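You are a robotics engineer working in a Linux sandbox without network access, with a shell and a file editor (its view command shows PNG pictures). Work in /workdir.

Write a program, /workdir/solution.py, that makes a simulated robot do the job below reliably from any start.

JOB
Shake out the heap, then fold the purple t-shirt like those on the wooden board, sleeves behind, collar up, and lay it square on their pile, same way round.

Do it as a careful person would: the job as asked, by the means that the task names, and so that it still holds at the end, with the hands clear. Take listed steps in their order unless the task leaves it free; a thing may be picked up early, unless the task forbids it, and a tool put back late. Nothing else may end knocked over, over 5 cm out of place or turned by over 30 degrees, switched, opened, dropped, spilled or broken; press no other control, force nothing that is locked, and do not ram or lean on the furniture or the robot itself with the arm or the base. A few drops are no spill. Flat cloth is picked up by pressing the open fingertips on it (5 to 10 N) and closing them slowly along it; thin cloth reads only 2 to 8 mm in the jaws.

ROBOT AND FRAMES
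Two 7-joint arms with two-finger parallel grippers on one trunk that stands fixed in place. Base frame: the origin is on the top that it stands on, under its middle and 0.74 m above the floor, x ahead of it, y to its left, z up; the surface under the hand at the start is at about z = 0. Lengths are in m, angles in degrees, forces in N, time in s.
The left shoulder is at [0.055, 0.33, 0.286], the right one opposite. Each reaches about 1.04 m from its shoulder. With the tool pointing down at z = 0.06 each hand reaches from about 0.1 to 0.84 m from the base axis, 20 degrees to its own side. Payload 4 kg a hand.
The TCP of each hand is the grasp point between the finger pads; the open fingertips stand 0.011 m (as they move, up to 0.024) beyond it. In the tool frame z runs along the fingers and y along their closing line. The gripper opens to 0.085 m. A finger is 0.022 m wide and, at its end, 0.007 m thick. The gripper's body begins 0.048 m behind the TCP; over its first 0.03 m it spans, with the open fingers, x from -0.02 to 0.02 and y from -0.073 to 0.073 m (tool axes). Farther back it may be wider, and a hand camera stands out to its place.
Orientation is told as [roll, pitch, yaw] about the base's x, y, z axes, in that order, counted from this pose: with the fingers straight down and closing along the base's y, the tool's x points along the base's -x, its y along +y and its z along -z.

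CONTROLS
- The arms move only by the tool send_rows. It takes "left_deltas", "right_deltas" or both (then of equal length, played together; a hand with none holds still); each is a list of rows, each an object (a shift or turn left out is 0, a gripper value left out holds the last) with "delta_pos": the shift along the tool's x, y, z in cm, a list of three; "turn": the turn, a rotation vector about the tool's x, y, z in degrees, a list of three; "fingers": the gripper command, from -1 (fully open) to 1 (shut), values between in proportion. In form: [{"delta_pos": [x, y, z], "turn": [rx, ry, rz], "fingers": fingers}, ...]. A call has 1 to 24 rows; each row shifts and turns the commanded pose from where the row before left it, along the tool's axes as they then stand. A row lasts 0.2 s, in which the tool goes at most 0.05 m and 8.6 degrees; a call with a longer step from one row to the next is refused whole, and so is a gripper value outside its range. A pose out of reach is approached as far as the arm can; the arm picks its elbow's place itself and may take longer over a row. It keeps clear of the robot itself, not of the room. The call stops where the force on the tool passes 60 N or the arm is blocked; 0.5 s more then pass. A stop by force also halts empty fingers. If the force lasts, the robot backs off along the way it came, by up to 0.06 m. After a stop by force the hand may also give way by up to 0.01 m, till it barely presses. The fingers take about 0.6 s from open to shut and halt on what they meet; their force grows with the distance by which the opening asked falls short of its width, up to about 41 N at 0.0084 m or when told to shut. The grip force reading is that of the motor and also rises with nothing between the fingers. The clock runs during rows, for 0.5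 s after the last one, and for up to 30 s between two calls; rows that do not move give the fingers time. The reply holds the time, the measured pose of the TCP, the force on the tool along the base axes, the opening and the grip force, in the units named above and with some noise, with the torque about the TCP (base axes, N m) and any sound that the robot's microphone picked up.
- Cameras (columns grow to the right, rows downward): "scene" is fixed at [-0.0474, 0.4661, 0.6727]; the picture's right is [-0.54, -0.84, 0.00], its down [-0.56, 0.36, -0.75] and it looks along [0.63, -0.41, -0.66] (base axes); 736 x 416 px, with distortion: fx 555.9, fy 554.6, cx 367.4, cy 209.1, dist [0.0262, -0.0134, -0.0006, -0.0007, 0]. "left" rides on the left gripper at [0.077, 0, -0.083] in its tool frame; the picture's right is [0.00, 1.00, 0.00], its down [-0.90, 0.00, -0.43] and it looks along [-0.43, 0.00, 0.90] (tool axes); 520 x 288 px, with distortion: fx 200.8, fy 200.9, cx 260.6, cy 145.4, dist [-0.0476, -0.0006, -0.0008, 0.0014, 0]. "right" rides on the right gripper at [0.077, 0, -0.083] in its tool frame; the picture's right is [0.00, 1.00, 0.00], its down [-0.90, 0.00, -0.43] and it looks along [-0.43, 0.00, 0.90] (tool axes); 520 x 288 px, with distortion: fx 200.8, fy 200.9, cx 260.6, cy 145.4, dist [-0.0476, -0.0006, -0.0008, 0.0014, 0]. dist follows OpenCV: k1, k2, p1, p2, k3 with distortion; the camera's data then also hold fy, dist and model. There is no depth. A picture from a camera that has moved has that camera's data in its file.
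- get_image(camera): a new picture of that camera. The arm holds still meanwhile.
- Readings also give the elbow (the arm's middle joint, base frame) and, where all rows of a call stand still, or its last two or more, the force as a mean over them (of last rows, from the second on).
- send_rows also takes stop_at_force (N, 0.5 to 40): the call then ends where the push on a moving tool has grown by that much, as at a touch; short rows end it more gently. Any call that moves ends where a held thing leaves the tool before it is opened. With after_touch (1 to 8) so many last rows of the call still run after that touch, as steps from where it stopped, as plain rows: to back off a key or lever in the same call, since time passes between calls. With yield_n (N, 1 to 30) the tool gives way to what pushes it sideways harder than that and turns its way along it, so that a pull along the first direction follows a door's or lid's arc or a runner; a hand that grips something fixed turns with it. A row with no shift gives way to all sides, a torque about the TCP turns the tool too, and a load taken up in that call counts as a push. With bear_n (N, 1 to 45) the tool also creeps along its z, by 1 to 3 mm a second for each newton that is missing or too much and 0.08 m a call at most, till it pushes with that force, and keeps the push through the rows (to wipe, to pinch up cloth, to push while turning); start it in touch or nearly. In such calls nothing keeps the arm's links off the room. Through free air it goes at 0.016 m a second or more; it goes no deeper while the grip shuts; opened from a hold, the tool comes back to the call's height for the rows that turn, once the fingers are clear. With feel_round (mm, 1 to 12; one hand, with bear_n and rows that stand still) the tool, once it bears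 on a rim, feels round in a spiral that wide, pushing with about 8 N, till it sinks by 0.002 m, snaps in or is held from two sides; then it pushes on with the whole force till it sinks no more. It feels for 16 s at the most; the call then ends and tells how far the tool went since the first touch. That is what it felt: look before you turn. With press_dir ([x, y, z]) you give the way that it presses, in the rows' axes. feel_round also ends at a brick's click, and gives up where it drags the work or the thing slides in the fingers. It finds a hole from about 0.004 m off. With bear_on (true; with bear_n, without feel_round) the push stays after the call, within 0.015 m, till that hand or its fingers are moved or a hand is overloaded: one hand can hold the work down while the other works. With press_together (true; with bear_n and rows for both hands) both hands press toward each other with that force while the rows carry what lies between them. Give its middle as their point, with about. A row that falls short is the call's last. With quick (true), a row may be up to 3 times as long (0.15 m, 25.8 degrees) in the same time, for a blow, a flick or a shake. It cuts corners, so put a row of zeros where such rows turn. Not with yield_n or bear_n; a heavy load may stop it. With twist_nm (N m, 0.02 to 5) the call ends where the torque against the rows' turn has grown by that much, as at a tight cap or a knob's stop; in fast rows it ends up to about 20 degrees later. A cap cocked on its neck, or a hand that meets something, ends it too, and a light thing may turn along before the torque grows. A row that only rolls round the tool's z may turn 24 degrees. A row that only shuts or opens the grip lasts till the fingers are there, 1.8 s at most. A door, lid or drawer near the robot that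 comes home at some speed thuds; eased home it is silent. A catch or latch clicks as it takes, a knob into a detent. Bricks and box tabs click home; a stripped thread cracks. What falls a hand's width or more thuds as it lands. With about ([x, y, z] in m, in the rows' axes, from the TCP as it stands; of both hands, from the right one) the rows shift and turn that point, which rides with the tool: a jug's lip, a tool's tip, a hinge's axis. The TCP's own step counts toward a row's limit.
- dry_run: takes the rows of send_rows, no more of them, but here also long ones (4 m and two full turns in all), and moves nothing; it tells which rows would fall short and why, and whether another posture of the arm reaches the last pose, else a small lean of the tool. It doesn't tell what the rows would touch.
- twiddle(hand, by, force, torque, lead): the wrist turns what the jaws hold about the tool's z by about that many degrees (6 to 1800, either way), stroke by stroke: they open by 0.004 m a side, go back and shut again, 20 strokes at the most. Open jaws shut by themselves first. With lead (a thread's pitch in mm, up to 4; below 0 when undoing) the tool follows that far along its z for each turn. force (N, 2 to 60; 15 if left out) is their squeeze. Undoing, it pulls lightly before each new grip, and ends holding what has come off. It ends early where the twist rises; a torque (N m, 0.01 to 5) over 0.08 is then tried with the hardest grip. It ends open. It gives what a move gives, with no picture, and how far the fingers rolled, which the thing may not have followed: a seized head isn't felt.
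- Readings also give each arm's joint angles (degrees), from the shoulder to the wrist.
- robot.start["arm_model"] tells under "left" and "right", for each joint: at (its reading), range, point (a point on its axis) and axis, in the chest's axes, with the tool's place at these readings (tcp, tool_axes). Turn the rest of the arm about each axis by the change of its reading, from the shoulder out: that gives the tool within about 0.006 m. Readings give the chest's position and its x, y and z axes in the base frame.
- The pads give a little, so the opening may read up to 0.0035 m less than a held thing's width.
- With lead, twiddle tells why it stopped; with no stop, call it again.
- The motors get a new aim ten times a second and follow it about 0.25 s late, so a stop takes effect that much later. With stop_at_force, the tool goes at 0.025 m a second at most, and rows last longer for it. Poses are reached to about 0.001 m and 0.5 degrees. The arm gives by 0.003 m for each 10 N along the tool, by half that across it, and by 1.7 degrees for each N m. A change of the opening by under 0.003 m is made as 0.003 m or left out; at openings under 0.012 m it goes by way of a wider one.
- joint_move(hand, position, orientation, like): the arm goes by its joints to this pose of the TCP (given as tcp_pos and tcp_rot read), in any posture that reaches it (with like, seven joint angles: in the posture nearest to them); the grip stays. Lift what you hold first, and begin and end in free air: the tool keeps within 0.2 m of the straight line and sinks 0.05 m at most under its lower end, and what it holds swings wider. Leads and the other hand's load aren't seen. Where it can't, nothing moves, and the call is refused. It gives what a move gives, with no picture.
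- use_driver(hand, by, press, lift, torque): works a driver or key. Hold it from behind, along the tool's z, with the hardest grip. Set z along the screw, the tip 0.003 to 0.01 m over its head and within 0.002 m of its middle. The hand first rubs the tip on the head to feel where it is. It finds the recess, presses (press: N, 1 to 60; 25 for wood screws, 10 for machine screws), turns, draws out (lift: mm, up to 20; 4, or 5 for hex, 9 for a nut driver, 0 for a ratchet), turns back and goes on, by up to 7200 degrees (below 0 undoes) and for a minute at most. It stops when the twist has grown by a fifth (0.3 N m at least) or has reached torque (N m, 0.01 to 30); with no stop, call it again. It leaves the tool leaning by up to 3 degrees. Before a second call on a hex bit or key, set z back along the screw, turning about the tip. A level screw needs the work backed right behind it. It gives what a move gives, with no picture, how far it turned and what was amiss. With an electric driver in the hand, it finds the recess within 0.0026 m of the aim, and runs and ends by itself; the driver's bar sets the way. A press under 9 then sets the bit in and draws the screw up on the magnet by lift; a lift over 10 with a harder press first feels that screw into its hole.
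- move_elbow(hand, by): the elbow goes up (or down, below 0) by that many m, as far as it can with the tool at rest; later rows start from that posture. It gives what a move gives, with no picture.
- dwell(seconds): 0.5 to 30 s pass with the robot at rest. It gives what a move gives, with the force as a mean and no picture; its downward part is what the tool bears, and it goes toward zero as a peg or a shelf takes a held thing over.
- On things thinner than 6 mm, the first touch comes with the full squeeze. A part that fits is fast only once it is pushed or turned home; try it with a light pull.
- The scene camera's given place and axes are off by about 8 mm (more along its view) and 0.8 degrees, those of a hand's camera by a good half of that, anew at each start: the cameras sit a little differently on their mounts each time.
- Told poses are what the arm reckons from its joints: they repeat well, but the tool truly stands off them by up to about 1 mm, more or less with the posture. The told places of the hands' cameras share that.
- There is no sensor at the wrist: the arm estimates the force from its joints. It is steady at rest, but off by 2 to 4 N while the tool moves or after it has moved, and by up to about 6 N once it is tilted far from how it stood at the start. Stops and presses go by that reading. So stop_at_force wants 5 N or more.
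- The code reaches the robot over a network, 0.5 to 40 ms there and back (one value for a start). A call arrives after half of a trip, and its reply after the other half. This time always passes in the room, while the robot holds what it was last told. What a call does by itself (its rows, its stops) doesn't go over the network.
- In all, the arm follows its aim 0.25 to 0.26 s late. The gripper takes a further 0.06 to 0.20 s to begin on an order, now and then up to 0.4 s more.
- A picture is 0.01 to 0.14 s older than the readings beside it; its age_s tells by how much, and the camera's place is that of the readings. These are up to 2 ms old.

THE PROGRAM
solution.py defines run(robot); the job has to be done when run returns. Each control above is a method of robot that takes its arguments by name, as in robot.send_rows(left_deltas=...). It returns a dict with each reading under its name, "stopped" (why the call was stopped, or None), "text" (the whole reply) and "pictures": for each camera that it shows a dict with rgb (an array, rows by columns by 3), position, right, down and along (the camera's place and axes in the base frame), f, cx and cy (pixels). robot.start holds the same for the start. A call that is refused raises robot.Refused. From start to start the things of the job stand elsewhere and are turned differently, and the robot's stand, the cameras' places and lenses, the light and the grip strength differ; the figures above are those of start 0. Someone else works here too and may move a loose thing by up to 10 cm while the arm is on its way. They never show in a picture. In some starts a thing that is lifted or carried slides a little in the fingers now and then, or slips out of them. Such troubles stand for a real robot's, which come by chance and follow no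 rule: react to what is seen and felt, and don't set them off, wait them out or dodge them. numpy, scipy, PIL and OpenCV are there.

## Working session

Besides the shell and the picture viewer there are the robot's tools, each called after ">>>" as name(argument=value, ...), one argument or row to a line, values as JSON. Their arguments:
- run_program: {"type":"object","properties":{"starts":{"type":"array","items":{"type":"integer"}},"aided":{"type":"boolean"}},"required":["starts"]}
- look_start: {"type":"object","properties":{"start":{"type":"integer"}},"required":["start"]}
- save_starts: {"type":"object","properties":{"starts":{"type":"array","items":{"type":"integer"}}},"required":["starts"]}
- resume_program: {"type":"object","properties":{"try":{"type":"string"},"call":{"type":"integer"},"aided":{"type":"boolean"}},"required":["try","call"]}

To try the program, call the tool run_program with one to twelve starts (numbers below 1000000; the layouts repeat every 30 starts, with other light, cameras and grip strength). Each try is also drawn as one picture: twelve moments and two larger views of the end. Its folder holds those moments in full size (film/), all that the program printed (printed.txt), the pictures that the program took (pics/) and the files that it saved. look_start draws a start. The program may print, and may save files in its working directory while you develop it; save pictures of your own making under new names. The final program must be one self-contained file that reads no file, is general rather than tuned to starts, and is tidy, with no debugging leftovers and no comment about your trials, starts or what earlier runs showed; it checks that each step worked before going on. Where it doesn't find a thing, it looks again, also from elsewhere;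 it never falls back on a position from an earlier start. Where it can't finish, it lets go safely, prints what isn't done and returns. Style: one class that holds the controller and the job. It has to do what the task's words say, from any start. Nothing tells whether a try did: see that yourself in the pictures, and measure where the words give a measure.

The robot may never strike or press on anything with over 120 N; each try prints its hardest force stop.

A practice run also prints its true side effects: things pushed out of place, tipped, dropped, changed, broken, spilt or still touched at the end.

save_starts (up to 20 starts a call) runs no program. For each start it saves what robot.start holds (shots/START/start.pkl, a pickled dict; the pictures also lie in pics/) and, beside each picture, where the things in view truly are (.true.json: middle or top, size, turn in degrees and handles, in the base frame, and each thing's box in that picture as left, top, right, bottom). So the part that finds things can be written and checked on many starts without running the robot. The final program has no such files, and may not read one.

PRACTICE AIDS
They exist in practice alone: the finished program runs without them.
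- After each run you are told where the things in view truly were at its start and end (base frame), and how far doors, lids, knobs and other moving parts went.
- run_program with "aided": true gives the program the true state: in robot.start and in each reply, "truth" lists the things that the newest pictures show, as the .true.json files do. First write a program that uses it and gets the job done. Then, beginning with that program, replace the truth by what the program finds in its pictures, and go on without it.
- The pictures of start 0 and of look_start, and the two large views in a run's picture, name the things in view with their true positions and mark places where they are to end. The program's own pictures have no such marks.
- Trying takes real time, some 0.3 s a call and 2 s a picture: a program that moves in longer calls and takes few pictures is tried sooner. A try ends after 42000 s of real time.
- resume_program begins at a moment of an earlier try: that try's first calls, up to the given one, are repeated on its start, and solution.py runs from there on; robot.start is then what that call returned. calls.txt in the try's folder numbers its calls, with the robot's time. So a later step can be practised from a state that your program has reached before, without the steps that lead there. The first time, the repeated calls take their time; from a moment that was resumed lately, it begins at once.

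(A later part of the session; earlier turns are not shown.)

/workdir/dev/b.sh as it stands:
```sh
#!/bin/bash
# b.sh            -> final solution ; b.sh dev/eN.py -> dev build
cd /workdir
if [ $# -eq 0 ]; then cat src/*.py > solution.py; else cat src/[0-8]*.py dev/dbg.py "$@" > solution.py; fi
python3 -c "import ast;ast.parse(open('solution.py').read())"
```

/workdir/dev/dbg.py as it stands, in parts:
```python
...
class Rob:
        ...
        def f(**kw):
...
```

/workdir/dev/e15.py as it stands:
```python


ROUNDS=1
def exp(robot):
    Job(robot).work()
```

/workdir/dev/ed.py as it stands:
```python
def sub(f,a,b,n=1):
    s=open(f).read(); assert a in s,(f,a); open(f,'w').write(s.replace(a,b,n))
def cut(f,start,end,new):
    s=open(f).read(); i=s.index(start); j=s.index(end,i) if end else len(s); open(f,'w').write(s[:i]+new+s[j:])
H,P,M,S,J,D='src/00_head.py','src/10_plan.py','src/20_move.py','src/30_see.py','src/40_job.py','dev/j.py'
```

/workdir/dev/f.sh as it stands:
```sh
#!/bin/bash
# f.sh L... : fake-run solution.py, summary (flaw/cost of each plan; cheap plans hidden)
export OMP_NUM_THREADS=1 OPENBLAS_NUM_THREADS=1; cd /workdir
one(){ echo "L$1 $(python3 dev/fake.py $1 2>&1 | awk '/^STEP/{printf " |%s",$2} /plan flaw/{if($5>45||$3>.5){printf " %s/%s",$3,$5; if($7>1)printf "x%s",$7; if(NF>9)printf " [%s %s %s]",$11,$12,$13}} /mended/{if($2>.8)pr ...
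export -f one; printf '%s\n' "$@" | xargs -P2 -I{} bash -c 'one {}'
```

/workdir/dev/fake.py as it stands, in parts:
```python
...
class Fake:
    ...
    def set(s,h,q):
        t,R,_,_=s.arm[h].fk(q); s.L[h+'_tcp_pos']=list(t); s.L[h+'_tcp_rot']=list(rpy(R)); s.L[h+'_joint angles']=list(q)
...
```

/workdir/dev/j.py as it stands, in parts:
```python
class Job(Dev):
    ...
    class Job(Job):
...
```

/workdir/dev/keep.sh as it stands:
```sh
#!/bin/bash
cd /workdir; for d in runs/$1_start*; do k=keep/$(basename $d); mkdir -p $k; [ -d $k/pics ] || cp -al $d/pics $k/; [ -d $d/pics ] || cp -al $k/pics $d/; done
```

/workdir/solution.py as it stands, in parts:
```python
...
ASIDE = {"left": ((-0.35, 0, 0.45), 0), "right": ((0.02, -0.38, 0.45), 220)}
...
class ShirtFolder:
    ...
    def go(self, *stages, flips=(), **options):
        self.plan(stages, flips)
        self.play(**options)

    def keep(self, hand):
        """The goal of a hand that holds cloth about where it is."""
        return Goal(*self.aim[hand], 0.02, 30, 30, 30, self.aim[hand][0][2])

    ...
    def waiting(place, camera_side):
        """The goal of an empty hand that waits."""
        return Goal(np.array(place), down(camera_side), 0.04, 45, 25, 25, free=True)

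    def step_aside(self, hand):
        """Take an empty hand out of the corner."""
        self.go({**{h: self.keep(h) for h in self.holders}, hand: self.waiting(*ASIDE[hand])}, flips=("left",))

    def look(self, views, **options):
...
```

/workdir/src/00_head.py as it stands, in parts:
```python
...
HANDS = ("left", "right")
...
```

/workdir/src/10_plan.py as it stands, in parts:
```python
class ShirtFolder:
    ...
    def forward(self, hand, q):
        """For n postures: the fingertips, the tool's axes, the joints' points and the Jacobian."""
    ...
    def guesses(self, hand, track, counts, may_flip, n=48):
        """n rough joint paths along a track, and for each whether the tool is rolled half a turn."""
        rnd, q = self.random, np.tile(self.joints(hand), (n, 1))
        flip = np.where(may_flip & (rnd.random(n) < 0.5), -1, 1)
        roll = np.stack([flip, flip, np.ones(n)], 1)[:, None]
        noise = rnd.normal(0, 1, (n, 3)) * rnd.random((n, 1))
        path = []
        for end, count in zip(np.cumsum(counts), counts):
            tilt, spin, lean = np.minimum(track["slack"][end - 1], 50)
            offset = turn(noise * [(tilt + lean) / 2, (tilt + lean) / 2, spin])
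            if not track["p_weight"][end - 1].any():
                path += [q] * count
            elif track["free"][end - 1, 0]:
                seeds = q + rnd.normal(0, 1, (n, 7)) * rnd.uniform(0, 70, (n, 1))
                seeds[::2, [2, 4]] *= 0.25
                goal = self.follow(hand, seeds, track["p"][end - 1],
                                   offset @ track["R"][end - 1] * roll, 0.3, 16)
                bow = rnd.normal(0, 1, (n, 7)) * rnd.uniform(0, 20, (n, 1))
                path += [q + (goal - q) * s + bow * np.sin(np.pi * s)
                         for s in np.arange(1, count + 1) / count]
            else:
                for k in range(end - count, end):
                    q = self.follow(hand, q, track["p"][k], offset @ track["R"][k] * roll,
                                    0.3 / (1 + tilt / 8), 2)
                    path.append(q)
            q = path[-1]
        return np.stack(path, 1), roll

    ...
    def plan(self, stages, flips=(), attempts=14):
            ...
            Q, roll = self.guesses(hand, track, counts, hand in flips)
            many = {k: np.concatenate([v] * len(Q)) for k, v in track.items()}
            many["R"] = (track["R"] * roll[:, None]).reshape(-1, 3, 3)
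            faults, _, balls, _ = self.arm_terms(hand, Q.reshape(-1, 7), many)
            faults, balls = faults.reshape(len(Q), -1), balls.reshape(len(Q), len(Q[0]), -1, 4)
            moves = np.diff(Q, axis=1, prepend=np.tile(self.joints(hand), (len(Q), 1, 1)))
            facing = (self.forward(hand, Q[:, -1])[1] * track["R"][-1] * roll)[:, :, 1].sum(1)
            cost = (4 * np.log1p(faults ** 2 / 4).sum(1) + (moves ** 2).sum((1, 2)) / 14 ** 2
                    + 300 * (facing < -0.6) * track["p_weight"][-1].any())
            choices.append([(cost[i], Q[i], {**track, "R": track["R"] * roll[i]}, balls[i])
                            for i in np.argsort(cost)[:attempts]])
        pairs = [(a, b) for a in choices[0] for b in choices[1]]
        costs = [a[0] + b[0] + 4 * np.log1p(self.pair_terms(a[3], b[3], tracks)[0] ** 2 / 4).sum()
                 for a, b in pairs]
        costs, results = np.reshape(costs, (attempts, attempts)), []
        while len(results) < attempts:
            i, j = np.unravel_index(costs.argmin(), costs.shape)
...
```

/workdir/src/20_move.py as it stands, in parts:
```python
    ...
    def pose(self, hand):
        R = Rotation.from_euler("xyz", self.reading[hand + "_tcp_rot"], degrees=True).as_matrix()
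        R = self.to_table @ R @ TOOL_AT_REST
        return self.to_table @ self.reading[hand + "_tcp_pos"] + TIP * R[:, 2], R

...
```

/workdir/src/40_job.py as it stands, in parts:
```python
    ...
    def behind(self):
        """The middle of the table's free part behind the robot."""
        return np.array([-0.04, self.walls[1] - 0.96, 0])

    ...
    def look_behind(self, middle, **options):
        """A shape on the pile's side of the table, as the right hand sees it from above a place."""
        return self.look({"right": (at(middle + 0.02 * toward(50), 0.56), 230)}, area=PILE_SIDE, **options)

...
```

```bash
cd /workdir && cat > dev/e30.py <<'E'
def exp(robot):
    c=Job(robot); ref=c.refine
    def spy(Q,t,slip=12.):
        r=ref(Q,t,slip); f=lambda Q:(c.forward('right',Q[-1:,7:])[1][0]*t[1]['R'][-1]).sum(0).round(2)
        if _os.environ.get('W'): print('   ',Q[-1,7:].round(),f(Q),r[0][-1,7:].round(),f(r[0]),round(r[1]),round(r[2],2))
        return r
    c.refine=spy
    for i in range(10):
        for h,q in (('left',[34, 22, -4, 123, 12, 42, 86]),('right',[54, 31, -13, 127, -20, 53, -148])): robot.set(h,np.array(q,float))
        c.reading=robot.L; c.aim={h:c.pose(h) for h in HANDS}; c.play=lambda *a,**k:None
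        try: c.look_behind(c.behind())
        except Miss as e: print('ERR',e)
E
dev/b.sh dev/j.py dev/e30.py; export OMP_NUM_THREADS=1 OPENBLAS_NUM_THREADS=1; W=1 python3 dev/fake.py 3 | head -30
```

```text
walls [0.548 0.434] 45.00000000000001
    [  29.  -58.  -36.   71.  -65.  114. -172.] [-0.46 -0.37  0.87] [  79.  -29.  -55.   90.  -39.   89. -144.] [-0.98 -0.99  0.99] 46 1.17
    [  37.  -61.  -29.   83.  -66.  114. -172.] [-0.4  -0.36  0.87] [  74.  -33.  -53.   90.  -43.   93. -146.] [-0.96 -0.96  0.99] 47 1.2
    [133.   1. -44.  81.  -5.  83.  14.] [1.   0.99 1.  ] [123.  -6. -50.  86.  -7.  78.   0.] [0.98 0.98 1.  ] 19 0.11
  plan flaw 0.11 cost 19 tries 3 in 1.5s 
    [-51. -60.  38.  79.  55. 114. -23.] [0.88 0.82 0.93] [-60. -38.  55.  89.  52. 101. -66.] [0.95 0.95 1.  ] 34 0.19
  plan flaw 0.19 cost 34 tries 1 in 0.7s 
    [  35.  -58.  -37.   75.  -66.  114. -172.] [-0.49 -0.43  0.91] [  79.  -29.  -55.   90.  -39.   89. -143.] [-0.98 -0.99  0.99] 46 1.17
    [  16.  -53.  -30.   31.  -65.  114. -172.] [-0.74 -0.27  0.51] [  77.  -30.  -55.   90.  -40.   90. -143.] [-0.98 -0.99  0.99] 47 1.16
    [172.  -1.  -9.  83.   0.  81.  -5.] [0.99 0.99 1.  ] [125.  -5. -49.  86.  -6.  78.  -1.] [0.98 0.98 1.  ] 19 0.12
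  plan flaw 0.12 cost 19 tries 3 in 1.6s 
    [  28.  -59.  -35.   63.  -64.  114. -172.] [-0.55 -0.37  0.8 ] [  75.  -33.  -53.   90.  -42.   92. -146.] [-0.96 -0.97  0.99] 47 1.19
    [  27.  -57.  -54.   51.  -57.  114. -172.] [-0.73 -0.57  0.83] [  80.  -28.  -55.   90.  -39.   89. -143.] [-0.99 -0.99  0.99] 46 1.18
    [  32.  -57.  -36.   71.  -65.  114. -172.] [-0.5  -0.42  0.88] [  73.  -34.  -53.   89.  -44.   94. -146.] [-0.96 -0.96  0.99] 47 1.2
    [131.  55. 172.  83.  58. 114. -60.] [0.83 0.68 0.61] [ 139.   62.  147.  134.   42.  115. -109.] [0.74 0.76 0.54] 353 2.63
    [  -2.  -37.  -48.    5.  -73.  114. -172.] [-0.85 -0.48  0.62] [  73.  -32.  -57.   87.  -41.   94. -141.] [-0.99 -0.99  1.  ] 53 1.18
    [  -8.  -38.  -34.    5.  -66.  114. -172.] [-0.71 -0.06  0.35] [  75.  -31.  -55.   89.  -41.   92. -140.] [-0.99 -0.99  1.  ] 47 1.18
    [  12.  -46.  -30.    5.  -67.  114. -172.] [-0.9  -0.26  0.36] [  76.  -31.  -56.   88.  -40.   92. -141.] [-0.99 -0.99  1.  ] 48 1.19
    [  17.  -54.  -29.   43.  -65.  114. -172.] [-0.61 -0.25  0.61] [  74.  -33.  -53.   90.  -43.   93. -146.] [-0.96 -0.96  0.99] 47 1.2
    [ -22.  -19.  -31.    5.  -46.  114. -172.] [-0.27  0.56  0.17] [  72.  -34.  -53.   89.  -44.   95. -144.] [-0.96 -0.97  1.  ] 49 1.2
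    [  -1.  -38.  -46.    5.  -73.  114. -172.] [-0.86 -0.48  0.61] [  77.  -30.  -56.   88.  -40.   91. -140.] [-0.99 -1.    1.  ] 48 1.2
    [   8.  -41.  -28.    5.  -71.  114. -172.] [-0.85 -0.24  0.38] [  75.  -32.  -55.   88.  -41.   92. -142.] [-0.99 -0.99  1.  ] 48 1.16
    [  -1.  -38.  -51.    5.  -75.  114. -172.] [-0.88 -0.57  0.68] [  76.  -31.  -55.   89.  -41.   91. -140.] [-0.99 -0.99  1.  ] 47 1.18
    [  54.  -41.  -53.   81.  125. -113. -123.] [1. 1. 1.] [  77.  -32.  -52.   96.  132.  -84. -128.] [0.98 1.   0.98] 122 3.86
    [   6.  -39.  -37.    5.  -74.  114. -172.] [-0.87 -0.44  0.55] [  74.  -32.  -55.   88.  -42.   93. -143.] [-0.98 -0.98  1.  ] 48 1.16
  plan flaw 1.16 cost 48 tries 14 in 7.2s knot 11/12 RR2:-4.1 RR0:4.0 RR1:-0.8 Rnat0:-0.8
ERR there is no room for a move
    [172.   0.  -5.  81.  -4.  84.   9.] [1. 1. 1.] [125.  -6. -47.  86.  -8.  78.   5.] [0.99 0.99 1.  ] 19 0.13
  plan flaw 0.13 cost 19 tries 1 in 0.7s 
    [ 124.   40. -121.   82.   51.  104.  -46.] [1. 1. 1.] [ 118.   32. -105.   80.   36.   92.  -37.] [0.99 0.99 1.  ] 47 1.04
```

```bash
cd /workdir && cat > /tmp/e.py <<'E'
exec(open('dev/ed.py').read())
sub(P,"(facing < -0.6)","(facing < -0.1)")
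sub(P,"""                seeds[::2, [2, 4]] *= 0.25
""","""                seeds[::2, [2, 4]] *= 0.25
                seeds[::4, 6] *= 0.25
""")
E
python3 /tmp/e.py; dev/b.sh dev/j.py dev/e30.py; export OMP_NUM_THREADS=1 OPENBLAS_NUM_THREADS=1; python3 dev/fake.py 3 | head -30;  python3 dev/fake.py 22 | head -30
```

```text
walls [0.548 0.434] 45.00000000000001
  plan flaw 0.26 cost 34 tries 2 in 1.6s 
  plan flaw 0.24 cost 34 tries 1 in 0.7s 
  plan flaw 0.14 cost 19 tries 1 in 0.7s 
  plan flaw 0.15 cost 20 tries 2 in 1.3s 
  plan flaw 0.14 cost 19 tries 1 in 0.6s 
  plan flaw 0.27 cost 35 tries 4 in 1.7s 
  plan flaw 0.13 cost 19 tries 1 in 0.8s 
  plan flaw 0.15 cost 19 tries 1 in 0.7s 
  plan flaw 0.15 cost 19 tries 1 in 0.7s 
  plan flaw 0.13 cost 19 tries 1 in 0.7s 
walls [0.546 0.482] 43.99999999999999
  plan flaw 0.14 cost 18 tries 1 in 0.7s 
  plan flaw 0.13 cost 18 tries 2 in 1.1s 
  plan flaw 0.16 cost 19 tries 1 in 0.8s 
  plan flaw 0.17 cost 19 tries 2 in 1.2s 
  plan flaw 0.15 cost 19 tries 1 in 0.7s 
  plan flaw 0.33 cost 38 tries 4 in 2.2s 
  plan flaw 0.14 cost 19 tries 2 in 1.1s 
  plan flaw 0.16 cost 18 tries 1 in 0.8s 
  plan flaw 0.17 cost 18 tries 1 in 0.8s 
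  plan flaw 0.13 cost 18 tries 1 in 0.8s 
```

```bash
cd /workdir && dev/b.sh dev/j.py dev/e15.py; cp solution.py /tmp/sol15.py; (SOL=/tmp/sol15.py dev/f.sh 25 3 22 1 20 27 0 5 11 23 29 24 26 6 9 10 21 13 > /tmp/fA.txt 2>&1 &) ; sleep 570; cat /tmp/fA.txt
```

```text
L3  |tip 0.15/64 |diag 0.40/54 |ab 0.20/70 |hem 0.51/252x2 |turn 0.48/186x4 |carry 0.68/641x4 |pat |look |fetch 0.41/108 |down |again47 |tip |again67 |down |again72
L25  |tip |diag 0.41/68 |ab 0.19/63 |hem 0.76/221x8 [15/62 LR4:-2.7 Llim3:1.1] |turn 0.21/70 |carry 0.70/725x5 NOTE twisted 102 |pat 0.22/65 |look |fetch 0.15/78 |down |again47 |tip |again67 |down |again72
L22  |tip |diag 0.42/62 |ab 0.18/84 |hem 0.40/274x3 |turn 0.43/152x2 |carry 0.75/847x8 |pat 0.46/46 |look |fetch 0.22/75 |down |again47 |tip |again67 |down |again72
L1  |tip |diag 0.42/79 |ab 0.19/62 |hem 0.78/516x9 [33/63 Rp1:2.5 Rlim5:2.3] |turn 0.27/89 |carry 0.42/615x3 |pat 0.17/47 |look |fetch 0.15/71 |down |again47 |tip |again67 |down |again72
L20  |tip |diag 0.47/78 |ab 0.24/84 |hem 0.66/428x3 |turn 0.46/325 |carry 0.52/699x2 |pat 0.47/51 |look |fetch 0.22/81 |down |again47 |tip |again67 |down |again72
L27  |tip |diag 0.41/68 |ab 0.18/80 |hem 0.47/255x2 |turn 0.20/79 |carry 0.78/765x9 [66/84 Rlim5:2.9 Ltwz0:2.8] |pat 0.45/47 |look |fetch 0.18/67 |down |again47 |tip |again67 |down |again72
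L0  |tip |diag 0.43/70 |ab 0.19/78 |hem 0.47/269x2 |turn 0.21/78 |carry 0.47/553 |pat |look |fetch 0.21/80 |down |again47 |tip |again67 |down |again72
L5  |tip |diag 0.42/62 |ab 0.19/58 |hem 0.49/282 |turn 0.19/70 |carry 0.75/815x8 |pat 0.32/92 |look |fetch 0.21/80 |down |again47 |tip |again67 |down |again72
L11  |tip |diag 0.40/75 |ab 0.19/81 |hem 0.52/296x2 |turn 0.20/76 |carry 0.77/732x8 [50/84 Rpost15:3.4 brush16:3.3] |pat 0.34/77 |look |fetch 0.20/89 |down |again47 |tip |again67 |down |again72
L23  |tip |diag 0.35/57 |ab 0.30/95 |hem 0.58/268 |turn 0.48/187x2 |carry 0.46/551 |pat |look |fetch 0.44/169 |down |again47 |tip |again67 |down |again72
L29  |tip |diag 0.51/73 |ab 0.22/80 |hem 0.40/276x3 |turn 0.38/136x2 |carry 0.50/564 |pat |look |fetch 0.27/95 |down |again47 |tip |again67 |down |again72
```

```bash
cd /workdir && dev/b.sh; awk 'length>110 {print FILENAME": "FNR": "length}' src/*.py; python3 -m pyflakes solution.py 2>&1 | head; sleep 200; tail -7 /tmp/fA.txt
```

```text
src/40_job.py: 37: 111
python3.13: No module named pyflakes
L23  |tip |diag 0.35/57 |ab 0.30/95 |hem 0.58/268 |turn 0.48/187x2 |carry 0.46/551 |pat |look |fetch 0.44/169 |down |again47 |tip |again67 |down |again72
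L29  |tip |diag 0.51/73 |ab 0.22/80 |hem 0.40/276x3 |turn 0.38/136x2 |carry 0.50/564 |pat |look |fetch 0.27/95 |down |again47 |tip |again67 |down |again72
L24  |tip |diag 0.47/64 |ab 0.22/75 |hem 0.60/240x2 |turn 0.26/85 |carry 0.48/587 |pat |look |fetch 0.23/76 |down |again47 |tip |again67 |down |again72
L26  |tip |diag 0.49/74 |ab 0.28/90 |hem 0.43/288x2 |turn 0.66/162x3 |carry 0.56/646 |pat |look |fetch 0.23/76 |down |again47 |tip |again67 |down |again72
L6  |tip |diag 0.44/75 |ab 0.20/59 |hem 0.70/218x5 |turn 0.21/70 |carry 0.67/637x4 |pat 0.40/48 0.40/58 |look |fetch 0.15/78 |down |again47 |tip |again67 |down |again72
L9  |tip |diag 0.48/75 |ab 0.18/69 |hem 0.54/270x2 |turn 0.67/147x4 |carry 0.56/616 |pat |look 0.53/11x5 |fetch 0.21/78 |down |again47 |tip |again67 |down |again72
L10  |tip |diag 0.50/67 |ab 0.19/77 |hem 0.60/243x2 |turn 0.27/87 |carry 0.50/599x2 |pat |look |fetch 0.21/76 |down |again47 |tip |again67 |down |again72
```

```bash
cd /workdir && ls -d --full-time runs/0{25,26,27,28,29,30,31,32,33,34,35}_start* | awk '{print $6,substr($7,1,5),$9}' | awk '{k=substr($3,6,3); if(k!=p)print; p=k}'; for r in 026 033 034; do for d in runs/${r}_start*; do echo -n "$d "; grep -o "^#[0-9]* t[0-9.]* rt[0-9]*" $d/log.txt | awk '{t=substr($2,2)+0; r=substr($3,3)+0; if(t>=n){printf "%d:%d ",t,r; n+=100}} END{printf "end %d:%d\n",t,r}'; done; done; for d in runs/028_start*; do echo $d $(tail -1 $d/calls.txt); done; ls runs | grep -E "^0(29|3[0-2])"
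```

```text
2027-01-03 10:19 runs/025_start60
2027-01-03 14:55 runs/026_start101
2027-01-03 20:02 runs/027_start0
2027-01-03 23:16 runs/028_start123
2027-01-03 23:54 runs/030_start20
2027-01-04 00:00 runs/031_start29
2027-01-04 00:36 runs/032_start20
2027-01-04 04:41 runs/033_start10
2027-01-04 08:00 runs/034_start10
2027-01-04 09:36 runs/035_start25
runs/026_start101 5:10 101:2472 201:4593 302:6487 404:8978 502:11478 600:12984 700:14212 end 704:14241
runs/026_start103 5:9 102:2418 201:5131 300:6684 402:9236 502:10804 600:12728 end 626:13141
runs/026_start106 4:11 101:2550 203:4602 301:6359 403:8432 500:10327 end 540:11260
runs/026_start107 4:11 101:2552 200:5407 300:6941 401:9080 503:11328 end 527:11551
runs/026_start90 5:11 101:2474 200:4467 301:6128 401:8285 502:10855 603:12270 end 623:12740
runs/026_start91 5:9 103:2497 200:4431 300:6300 400:8807 502:11382 603:13051 end 656:13958
runs/026_start92 4:7 100:2440 206:4617 301:6973 420:9794 514:11928 611:13418 end 629:13736
runs/026_start94 5:11 102:2355 200:4149 302:6108 401:8172 503:9291 601:11657 700:12572 end 703:12596
runs/026_start95 4:9 101:2506 204:4342 301:6570 401:8772 500:11280 601:13000 end 640:13732
runs/026_start96 5:11 101:2427 201:4497 302:6354 401:8574 501:10813 end 508:10927
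runs/026_start97 5:10 102:2422 201:4549 304:6488 400:8733 500:11513 600:13041 end 680:14373
runs/026_start98 4:9 102:2543 202:4754 302:6506 402:8478 501:10833 end 520:11160
runs/033_start10 5:10 112:2404 200:3831 301:6507 401:8160 503:10736 601:12869 end 632:13401
runs/033_start13 5:14 102:2752 203:5315 300:7697 402:9870 503:12098 601:13579 end 638:14046
runs/033_start2 5:12 100:2670 210:4259 end 276:6101
runs/033_start20 6:15 106:2347 202:3965 end 255:5992
runs/033_start21 6:14 118:2477 200:3920 300:6444 400:9036 501:11310 end 578:13182
runs/033_start24 6:14 126:2455 204:3710 301:6075 402:6890 504:8949 602:10457 end 651:11629
runs/033_start26 5:14 103:2798 200:5342 302:7717 403:9182 end 476:10869
runs/033_start27 6:15 100:2599 204:4314 303:7106 401:9141 500:11363 601:13343 end 656:14072
runs/033_start29 5:17 109:2569 202:4459 301:6351 401:7803 501:10003 600:12086 end 665:13024
runs/033_start3 5:11 105:2501 200:4095 304:6690 400:8628 501:10905 601:12973 end 619:13248
runs/033_start5 6:12 102:2744 201:5253 300:7670 400:9852 502:12115 end 560:12973
runs/033_start8 6:12 118:2320 200:3784 300:6077 403:8180 501:10896 604:13116 700:14030 end 757:14797
runs/034_start10 5:10 105:2512 202:4276 303:7926 end 380:9722
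runs/034_start15 5:17 100:2388 201:4971 300:7668 end 374:9498
runs/034_start18 5:9 109:2503 202:5061 302:9212 400:11279 500:12932 end 519:13376
runs/034_start22 4:14 109:2416 203:4463 300:6744 400:9429 end 492:10723
runs/034_start23 5:9 100:3009 202:6975 301:10100 400:12762 500:14299 end 588:15152
runs/034_start24 5:15 118:2505 201:4821 301:8367 end 326:8991
runs/034_start25 5:9 102:2467 206:4861 303:7693 401:9250 end 497:11379
runs/034_start27 5:10 115:2602 201:4101 302:7864 end 386:9925
runs/034_start28 5:15 100:2477 203:5525 303:9683 402:12050 500:13791 end 569:14449
runs/034_start3 5:16 101:2495 202:5703 301:7904 402:10314 500:12972 end 533:13680
runs/034_start7 5:10 102:2795 200:5584 end 203:5646
runs/034_start9 5:14 100:2471 200:5308 303:7301 400:10318 507:11725 end 529:12141
runs/028_start123 333 797.9 s get_image
runs/028_start129 90 249.6 s get_image
runs/028_start20 339 843.0 s get_image
runs/028_start21 85 234.4 s get_image
runs/028_start22 91 244.1 s get_image
runs/028_start23 247 642.0 s get_image
runs/028_start24 90 237.9 s get_image
runs/028_start25 90 228.9 s get_image
runs/028_start26 90 242.1 s get_image
runs/028_start27 90 246.4 s get_image
runs/028_start28 91 232.4 s get_image
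runs/028_start29 467 987.9 s send_rows
030_start20
031_start29
032_start20ls: cannot access 'runs/029_start*': No such file or directory
```

```bash
cd /workdir && cat > /tmp/e.py <<'E'
exec(open('dev/ed.py').read())
sub(J,"""        self.go({**{h: self.keep(h) for h in self.holders}, hand: self.waiting(*ASIDE[hand])}, flips=("left",))
""","""        kept = {holder: self.keep(holder) for holder in self.holders}
        self.go({**kept, hand: self.waiting(*ASIDE[hand])}, flips=("left",))
""")
E
python3 /tmp/e.py; dev/b.sh; awk 'length>110' solution.py; tail -2 /tmp/fA.txt; cp solution.py old/final_036.py; cp -r src old/src_ctx14b; export OMP_NUM_THREADS=1 OPENBLAS_NUM_THREADS=1; timeout 100 python3 -u dev/fake.py 10 | head -8
```

```text
L9  |tip |diag 0.48/75 |ab 0.18/69 |hem 0.54/270x2 |turn 0.67/147x4 |carry 0.56/616 |pat |look 0.53/11x5 |fetch 0.21/78 |down |again47 |tip |again67 |down |again72
L10  |tip |diag 0.50/67 |ab 0.19/77 |hem 0.60/243x2 |turn 0.27/87 |carry 0.50/599x2 |pat |look |fetch 0.21/76 |down |again47 |tip |again67 |down |again72
Trying again: a pinch caught no cloth
Trying again: a pinch caught no cloth
Starting over: a pinch caught no cloth
Trying again: a pinch caught no cloth
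Trying again: a pinch caught no cloth
Starting over: a pinch caught no cloth
Trying again: a pinch caught no cloth
Trying again: a pinch caught no cloth
Traceback (most recent call last):
  File "<string>", line 1261, in work
  File "<string>", line 1052, in shake_out
  File "<string>", line 963, in insist
  File "<string>", line 1008, in hang_by_tip
  File "<string>", line 952, in take
Miss: a pinch caught no cloth

During handling of the above exception, another exception occurred:

Traceback (most recent call last):
  File "/workdir/dev/fake.py", line 37, in <module>
    g={}; exec(open(os.environ.get('SOL','/workdir/solution.py')).read(),g); g['run'](Fake(int(sys.argv[1]),eval(sys.argv[2]) if len(sys.argv)>2 else None))
                                                                             ~~~~~~~~^^^^^^^^^^^^^^^^^^^^^^^^^^^^^^^^^^^^^^^^^^^^^^^^^^^^^^^^^^^^^^^^^^^^^^^
  File "<string>", line 1277, in run
  File "<string>", line 1269, in work
BrokenPipeError: [Errno 32] Broken pipe
```

```bash
sleep 45; tail -3 /tmp/fA.txt; pgrep -af fake.py; cd /workdir; cmp solution.py old/final_036.py && echo same
```

```text
L10  |tip |diag 0.50/67 |ab 0.19/77 |hem 0.60/243x2 |turn 0.27/87 |carry 0.50/599x2 |pat |look |fetch 0.21/76 |down |again47 |tip |again67 |down |again72
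L21  |tip 0.54/13 |diag 0.43/69 |ab 0.18/54 |hem 0.36/217 |turn 0.21/66 |carry 0.56/894x4 |pat 0.27/49 |look |fetch |down |again47 |tip 0.53/15 |again67 |down |again72
L13  |tip |diag 0.40/60 |ab 0.21/63 |hem 0.60/313 |turn 0.71/201x6 |carry 0.51/599x2 |pat |look |fetch 0.35/103 |down |again47 |tip |again67 |down |again72
same
```

>>> run_program(
  starts=[130,131,132,133,134,135,136,137,138,139,140,141],
)

```text
start 130: the program ran to its end; ended at 239 s after 88 calls; force stops 0; side effects: none; picture: runs/036_start130/film.png
truly, at the start (base frame, m): daisy t-shirt middle [0.418, 0.151, 0.044], its own corners (two of the hem, then the upper outer ends) [[0.361, 0.076, 0.004], [0.411, 0.172, 0.002], [0.459, 0.005, 0.012], [0.328, 0.141, 0.001]], the middle of its top edge [0.516, 0.211, 0.004], 12% lying open
truly, at the end (base frame, m): daisy t-shirt middle [-0.346, -0.307, 0.059], its own corners (two of the hem, then the upper outer ends) [[-0.207, -0.34, 0.049], [-0.269, -0.388, 0.059], [-0.31, -0.294, 0.048], [-0.311, -0.384, 0.057]], the middle of its top edge [-0.19, -0.417, 0.049], 29% lying open; folded pink top middle [-0.334, -0.318, 0.037], turned -122.0 degrees; folded cream top middle [-0.326, -0.315, 0.018], turned -125.0 degrees
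The shirt lies folded on the pile.

start 131: the program ran to its end; ended at 547 s after 198 calls; force stops 0; side effects: none; picture: runs/036_start131/film.png
truly, at the start (base frame, m): daisy t-shirt middle [0.308, 0.24, 0.044], its own corners (two of the hem, then the upper outer ends) [[0.224, 0.198, 0.004], [0.311, 0.262, 0.002], [0.281, 0.091, 0.012], [0.222, 0.27, 0.001]], the middle of its top edge [0.422, 0.251, 0.004], 12% lying open
truly, at the end (base frame, m): daisy t-shirt middle [-0.32, -0.219, 0.06], its own corners (two of the hem, then the upper outer ends) [[-0.209, -0.309, 0.048], [-0.265, -0.328, 0.049], [-0.277, -0.208, 0.055], [-0.328, -0.282, 0.063]], the middle of its top edge [-0.214, -0.366, 0.049], 28% lying open; folded pink top middle [-0.309, -0.234, 0.037], turned -144.0 degrees; folded cream top middle [-0.301, -0.235, 0.018], turned -147.0 degrees
Starting over: the shirt does not lie neatly on the pile
The shirt lies folded on the pile.

start 132: the program ran to its end; ended at 230 s after 88 calls; force stops 0; side effects: none; picture: runs/036_start132/film.png
truly, at the start (base frame, m): daisy t-shirt middle [0.406, 0.276, 0.044], its own corners (two of the hem, then the upper outer ends) [[0.327, 0.225, 0.004], [0.407, 0.298, 0.002], [0.396, 0.125, 0.012], [0.318, 0.297, 0.001]], the middle of its top edge [0.519, 0.3, 0.004], 12% lying open
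truly, at the end (base frame, m): daisy t-shirt middle [-0.238, -0.12, 0.059], its own corners (two of the hem, then the upper outer ends) [[-0.104, -0.168, 0.049], [-0.173, -0.2, 0.048], [-0.173, -0.112, 0.048], [-0.23, -0.182, 0.059]], the middle of its top edge [-0.106, -0.252, 0.049], 29% lying open; folded pink top middle [-0.225, -0.135, 0.037], turned -135.0 degrees; folded cream top middle [-0.217, -0.135, 0.018], turned -138.0 degrees
The shirt lies folded on the pile.

start 133: the program ran to its end; ended at 856 s after 308 calls; force stops 0; side effects: none; picture: runs/036_start133/film.png
truly, at the start (base frame, m): daisy t-shirt middle [0.32, 0.042, 0.044], its own corners (two of the hem, then the upper outer ends) [[0.275, -0.041, 0.004], [0.31, 0.062, 0.002], [0.384, -0.096, 0.012], [0.232, 0.018, 0.001]], the middle of its top edge [0.408, 0.117, 0.004], 12% lying open
truly, at the end (base frame, m): daisy t-shirt middle [-0.409, -0.355, 0.058], its own corners (two of the hem, then the upper outer ends) [[-0.295, -0.429, 0.049], [-0.366, -0.478, 0.049], [-0.368, -0.343, 0.048], [-0.39, -0.439, 0.061]], the middle of its top edge [-0.3, -0.506, 0.049], 30% lying open; folded pink top middle [-0.393, -0.369, 0.037], turned -139.0 degrees; folded cream top middle [-0.385, -0.369, 0.018], turned -142.0 degrees
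Starting over: the shirt does not lie neatly on the pile
Starting over: the shirt does not lie neatly on the pile
The shirt lies folded on the pile.

start 134: the program ran to its end; ended at 236 s after 90 calls; force stops 0; side effects: none; picture: runs/036_start134/film.png
truly, at the start (base frame, m): daisy t-shirt middle [0.262, 0.162, 0.044], its own corners (two of the hem, then the upper outer ends) [[0.229, 0.074, 0.004], [0.249, 0.18, 0.002], [0.344, 0.034, 0.012], [0.178, 0.126, 0.001]], the middle of its top edge [0.338, 0.248, 0.004], 12% lying open
truly, at the end (base frame, m): daisy t-shirt middle [-0.415, -0.304, 0.06], its own corners (two of the hem, then the upper outer ends) [[-0.309, -0.39, 0.049], [-0.357, -0.411, 0.049], [-0.385, -0.297, 0.048], [-0.398, -0.37, 0.067]], the middle of its top edge [-0.286, -0.448, 0.049], 29% lying open; folded pink top middle [-0.391, -0.325, 0.037], turned -135.0 degrees; folded cream top middle [-0.383, -0.325, 0.018], turned -138.0 degrees
The shirt lies folded on the pile.

start 135: the program ran to its end; ended at 233 s after 88 calls; force stops 0; side effects: none; picture: runs/036_start135/film.png
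truly, at the start (base frame, m): daisy t-shirt middle [0.338, 0.131, 0.044], its own corners (two of the hem, then the upper outer ends) [[0.288, 0.052, 0.004], [0.33, 0.151, 0.002], [0.391, -0.011, 0.012], [0.249, 0.113, 0.001]], the middle of its top edge [0.431, 0.199, 0.004], 12% lying open
truly, at the end (base frame, m): daisy t-shirt middle [-0.325, -0.243, 0.06], its own corners (two of the hem, then the upper outer ends) [[-0.199, -0.328, 0.049], [-0.239, -0.356, 0.049], [-0.293, -0.21, 0.048], [-0.317, -0.327, 0.057]], the middle of its top edge [-0.205, -0.375, 0.05], 27% lying open; folded pink top middle [-0.316, -0.255, 0.037], turned -134.0 degrees; folded cream top middle [-0.308, -0.255, 0.018], turned -136.0 degrees
The shirt lies folded on the pile.

start 136: the program ran to its end; ended at 1381 s after 554 calls; force stops 0; side effects: none; picture: runs/036_start136/film.png
truly, at the start (base frame, m): daisy t-shirt middle [0.353, 0.136, 0.044], its own corners (two of the hem, then the upper outer ends) [[0.271, 0.089, 0.004], [0.354, 0.158, 0.002], [0.334, -0.014, 0.012], [0.265, 0.162, 0.001]], the middle of its top edge [0.466, 0.154, 0.004], 12% lying open
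truly, at the end (base frame, m): daisy t-shirt middle [0.342, -0.106, 0.022], its own corners (two of the hem, then the upper outer ends) [[0.313, -0.241, 0.082], [0.391, -0.275, 0.002], [0.304, 0.08, 0.003], [0.352, -0.003, 0.035]], the middle of its top edge [0.352, 0.133, 0.003], 29% lying open
Starting over: the half fold is not neat
Drawing the shirt lower: the shirt is not in sight
Trying again: the shirt is not in sight
Trying again: the shirt is not in sight
Starting over: the shirt is not in sight
Drawing the shirt lower: the shirt is not where it was seen
Starting over: the shirt's front is not on top
Trying again: the shirt is not where it was seen
Trying again: the shirt is not where it was seen
Starting over: the shirt is not where it was seen
Starting over: a move was cut short: stopped in row 15 (left hand): the held thing left the tool; the commanded pose is now the measured one
Starting over: the shirt does not lie flat
Trying again: the shirt is not where it was seen
Trying again: the shirt is not where it was seen
Starting over: the shirt is not where it was seen
Starting over: the hem does not lie open
Trying again: the shirt is not where it was seen
Trying again: the shirt is not where it was seen
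Starting over: the shirt is not where it was seen
Not done: the shirt does not lie neatly folded on the pile.

start 137: the program ran to its end; ended at 238 s after 89 calls; force stops 0; side effects: none; picture: runs/036_start137/film.png
truly, at the start (base frame, m): daisy t-shirt middle [0.248, 0.203, 0.044], its own corners (two of the hem, then the upper outer ends) [[0.201, 0.121, 0.004], [0.238, 0.223, 0.002], [0.309, 0.064, 0.012], [0.159, 0.18, 0.001]], the middle of its top edge [0.336, 0.277, 0.004], 12% lying open
truly, at the end (base frame, m): daisy t-shirt middle [-0.409, -0.307, 0.059], its own corners (two of the hem, then the upper outer ends) [[-0.286, -0.375, 0.049], [-0.344, -0.393, 0.059], [-0.363, -0.327, 0.048], [-0.401, -0.382, 0.056]], the middle of its top edge [-0.281, -0.451, 0.049], 29% lying open; folded pink top middle [-0.392, -0.324, 0.037], turned -134.0 degrees; folded cream top middle [-0.383, -0.324, 0.018], turned -137.0 degrees
The shirt lies folded on the pile.

start 138: the program ran to its end; ended at 252 s after 88 calls; force stops 0; side effects: none; picture: runs/036_start138/film.png
truly, at the start (base frame, m): daisy t-shirt middle [0.356, 0.185, 0.044], its own corners (two of the hem, then the upper outer ends) [[0.298, 0.111, 0.004], [0.349, 0.206, 0.002], [0.396, 0.039, 0.012], [0.266, 0.176, 0.001]], the middle of its top edge [0.455, 0.245, 0.004], 12% lying open
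truly, at the end (base frame, m): daisy t-shirt middle [-0.305, -0.207, 0.059], its own corners (two of the hem, then the upper outer ends) [[-0.184, -0.281, 0.049], [-0.221, -0.323, 0.049], [-0.297, -0.192, 0.048], [-0.282, -0.304, 0.056]], the middle of its top edge [-0.196, -0.359, 0.049], 27% lying open; folded pink top middle [-0.299, -0.218, 0.037], turned -137.0 degrees; folded cream top middle [-0.29, -0.218, 0.018], turned -139.0 degrees
The shirt lies folded on the pile.

start 139: the program ran to its end; ended at 249 s after 88 calls; force stops 0; side effects: none; picture: runs/036_start139/film.png
truly, at the start (base frame, m): daisy t-shirt middle [0.279, 0.22, 0.044], its own corners (two of the hem, then the upper outer ends) [[0.229, 0.14, 0.004], [0.27, 0.24, 0.002], [0.333, 0.078, 0.012], [0.19, 0.201, 0.001]], the middle of its top edge [0.371, 0.289, 0.004], 12% lying open
truly, at the end (base frame, m): daisy t-shirt middle [-0.415, -0.31, 0.059], its own corners (two of the hem, then the upper outer ends) [[-0.275, -0.365, 0.049], [-0.334, -0.421, 0.049], [-0.377, -0.294, 0.048], [-0.387, -0.392, 0.057]], the middle of its top edge [-0.269, -0.413, 0.049], 28% lying open; folded pink top middle [-0.4, -0.313, 0.037], turned -127.0 degrees; folded cream top middle [-0.391, -0.312, 0.018], turned -130.0 degrees
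The shirt lies folded on the pile.

start 140: the program ran to its end; ended at 1567 s after 630 calls; force stops 0; side effects: none; picture: runs/036_start140/film.png
truly, at the start (base frame, m): daisy t-shirt middle [0.245, 0.15, 0.044], its own corners (two of the hem, then the upper outer ends) [[0.166, 0.098, 0.004], [0.245, 0.172, 0.002], [0.236, -0.001, 0.012], [0.156, 0.17, 0.001]], the middle of its top edge [0.357, 0.175, 0.004], 12% lying open
truly, at the end (base frame, m): daisy t-shirt middle [-0.377, -0.351, 0.059], its own corners (two of the hem, then the upper outer ends) [[-0.257, -0.43, 0.049], [-0.329, -0.453, 0.05], [-0.316, -0.379, 0.048], [-0.39, -0.422, 0.057]], the middle of its top edge [-0.263, -0.496, 0.049], 29% lying open; folded pink top middle [-0.357, -0.357, 0.037], turned -145.0 degrees; folded cream top middle [-0.349, -0.358, 0.018], turned -148.0 degrees
Starting over: the half fold is not neat
Drawing the shirt lower: the shirt is not in sight
Trying again: the shirt is not in sight
Trying again: the shirt is not in sight
Starting over: the shirt is not in sight
Drawing the shirt lower: the shirt is not in sight
Trying again: the shirt is not in sight
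Trying again: no end of the shirt lies free
Starting over: no end of the shirt lies free
Starting over: a move was cut short: stopped in row 13 (left hand): the held thing left the tool; the commanded pose is now the measured one
Starting over: the hem does not lie open
Starting over: a move was cut short: stopped in row 11 (left hand): the held thing left the tool; the commanded pose is now the measured one
Trying again: a pinch caught no cloth
Starting over: the hem does not lie open
Starting over: the shirt does not lie neatly on the pile
Trying again: the hem does not lie open
The shirt lies folded on the pile.

start 141: the program ran to its end; ended at 244 s after 89 calls; force stops 0; side effects: none; picture: runs/036_start141/film.png
truly, at the start (base frame, m): daisy t-shirt middle [0.491, 0.359, 0.044], its own corners (two of the hem, then the upper outer ends) [[0.44, 0.28, 0.004], [0.483, 0.379, 0.002], [0.543, 0.216, 0.012], [0.402, 0.342, 0.001]], the middle of its top edge [0.584, 0.426, 0.004], 12% lying open
truly, at the end (base frame, m): daisy t-shirt middle [-0.212, -0.108, 0.06], its own corners (two of the hem, then the upper outer ends) [[-0.103, -0.176, 0.057], [-0.146, -0.217, 0.049], [-0.182, -0.081, 0.048], [-0.198, -0.186, 0.063]], the middle of its top edge [-0.089, -0.243, 0.049], 27% lying open; folded pink top middle [-0.187, -0.126, 0.037], turned -134.0 degrees; folded cream top middle [-0.179, -0.126, 0.018], turned -137.0 degrees; pile board middle [-0.18, -0.128, 0.004], turned -135.0 degrees
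The shirt lies folded on the pile.
```

```bash
cd /workdir; dev/keep.sh 036; cat dev/fin.py; python3 dev/fin.py 036 130 131 132 133 134 135 137 138 139 140 141
```

```text
# fin.py RUN S... : final packets (ST=look|pat) in the pile's frame, with the program's own check -> pics/t.png
import sys,os,re; sys.path.insert(0,'/workdir/dev')
from see import *
from insp import shots
np.set_printoptions(precision=1,suppress=True,linewidth=200)
run=sys.argv[1]; ims=[]; res=float(os.environ.get('RES',.0015)); n=int(os.environ.get('C',5))
for s in sys.argv[2:]:
    for pf,f in shots(run,s):
        c=job(f); pile=c.measure_packet(c.shape([pic(pf)],pink,PILE_TOP-.012,PILE_SIDE)); p=pic(f); F=frame(UP,pile.up); got={}
        c.look_behind=lambda m,**k:got.setdefault('sh',c.shape([p],area=PILE_SIDE,**k)); c.judge=lambda fl,t:got.update(f=fl)
        try: c.inspect(pile)
        except Setback as e: print(s,e); got['f']=np.ones(13)*9
        sh=got['sh']; fl=got['f']
        a,b=np.meshgrid(np.arange(.2,-.2,-res),np.arange(.22,-.23,-res))
        im=np.nan_to_num(sample(p,p['rgb'],pile.middle+a[...,None]*F[:,1]+b[...,None]*F[:,0]+(.014-.055*b)[...,None]*UP)).astype(np.uint8).copy()
        px=lambda q:(int((.2-(q-pile.middle)@F[:,1])/res),int((.22-(q-pile.middle)@F[:,0])/res))
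        for q in pile.line[::3]: cv2.circle(im,px(q),0,(255,255,0))
        if sh:
            ex=1e3*(c.reaches(sh.line,pile)-c.reaches(pile.line,pile)); I=lambda v:' '.join('%3d'%round(x) for x in v); md=np.median(ex,1)
            print('s%-3s %.0fx%.0f'%(s,pile.length*1e3,pile.width*1e3),'max TBLR',I(ex[:,-1]),'| med',I(md),'| size',I(ex[::2,-1]+ex[1::2,-1]),'| uneven',I(abs(ex.T-md).max(0)),'| mid,crease,ang',fl[-3:],'worst %.2f@%d'%(abs(fl).max(),abs(fl).argmax()))
            if os.environ.get('CR'):
                for q in sh.creases: cv2.circle(im,px(q),0,(255,0,0))
        cv2.putText(im,'s%s %.2f'%(s,abs(fl).max()),(4,14),0,.5,(255,255,255)); ims.append(im)
ims+=[ims[0]*0]*(-len(ims)%min(n,len(ims)))
Image.fromarray(np.vstack([np.hstack(ims[i:i+n]) for i in range(0,len(ims),n)])).save('/workdir/pics/t.png')
s130 361x287 max TBLR  10  -4   2  -2 | med   7 -10   5  -4 | size   6   0 | uneven  15   8   4   5 | mid,crease,ang [-0.1  0.   0.1] worst 0.78@6
s131 360x284 max TBLR   0   3   1  -5 | med   1  -4   1  -7 | size   3  -4 | uneven   7  10   6  15 | mid,crease,ang [ 0.1  0.  -0.4] worst 1.03@9
s131 359x285 max TBLR  -2  -7   2   3 | med  -3  -8   2   2 | size  -8   5 | uneven   6   4   6   8 | mid,crease,ang [0.2 0.2 0.2] worst 0.83@4
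s132 363x286 max TBLR   2  -5   2   0 | med   0  -6   2   0 | size  -3   2 | uneven   8   5   4   7 | mid,crease,ang [-0.2  0.   0.2] worst 0.54@4
s133 360x286 max TBLR   2  -3   6  -1 | med   4  -6   6  -1 | size  -1   6 | uneven  10   7   5  18 | mid,crease,ang [ 0.   0.  -0.4] worst 1.20@9
s133 361x287 max TBLR   3   1   4  -1 | med   2  -9   4  -1 | size   4   3 | uneven   7  12   7  18 | mid,crease,ang [-0.1  0.  -0.4] worst 1.23@9
s133 361x286 max TBLR   2  -1   2  11 | med   2  -1   3  11 | size   1  13 | uneven  11   6   6   8 | mid,crease,ang [-0.1  0.  -0.2] worst 0.61@5
s134 360x286 max TBLR  -4  20   0   0 | med  -4   8   1   0 | size  16   0 | uneven  11  12   7   6 | mid,crease,ang [ 0.2  0.  -0.4] worst 0.91@1
s135 361x286 max TBLR  -3   4   3  -8 | med  -3  -6  -1  -8 | size   2  -5 | uneven   5  13   8   6 | mid,crease,ang [-0.1  0.  -0.4] worst 0.89@7
s137 361x286 max TBLR   1   6  -3  -4 | med   2   1  -2  -4 | size   8  -7 | uneven   9   9   8   4 | mid,crease,ang [-0.3  0.   0. ] worst 0.57@7
s138 361x288 max TBLR   1  -4  -1 -10 | med   5 -11  -1  -9 | size  -4 -11 | uneven  12  10   7   5 | mid,crease,ang [-0.1  0.  -0.6] worst 0.69@7
s139 357x283 max TBLR   0 -10   5   7 | med   0 -13  -2   7 | size  -9  12 | uneven   4   8   7   3 | mid,crease,ang [0.2 0.2 0.2] worst 0.91@4
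s140 359x285 max TBLR  -1 -14  -3  12 | med  -6 -14  -6  11 | size -15   9 | uneven  11   4   4   2 | mid,crease,ang [-0.4  0.   0.1] worst 1.24@4
s140 359x284 max TBLR   5  -3  -5  15 | med   2  -6  -8  11 | size   2  10 | uneven   6  10   3   4 | mid,crease,ang [-0.  0.  0.] worst 0.68@3
s141 360x284 max TBLR  -5   2  -3   0 | med  -9  -2  -2  -2 | size  -3  -3 | uneven  15   8   6   9 | mid,crease,ang [ 0.1  0.  -0.4] worst 0.80@6
```

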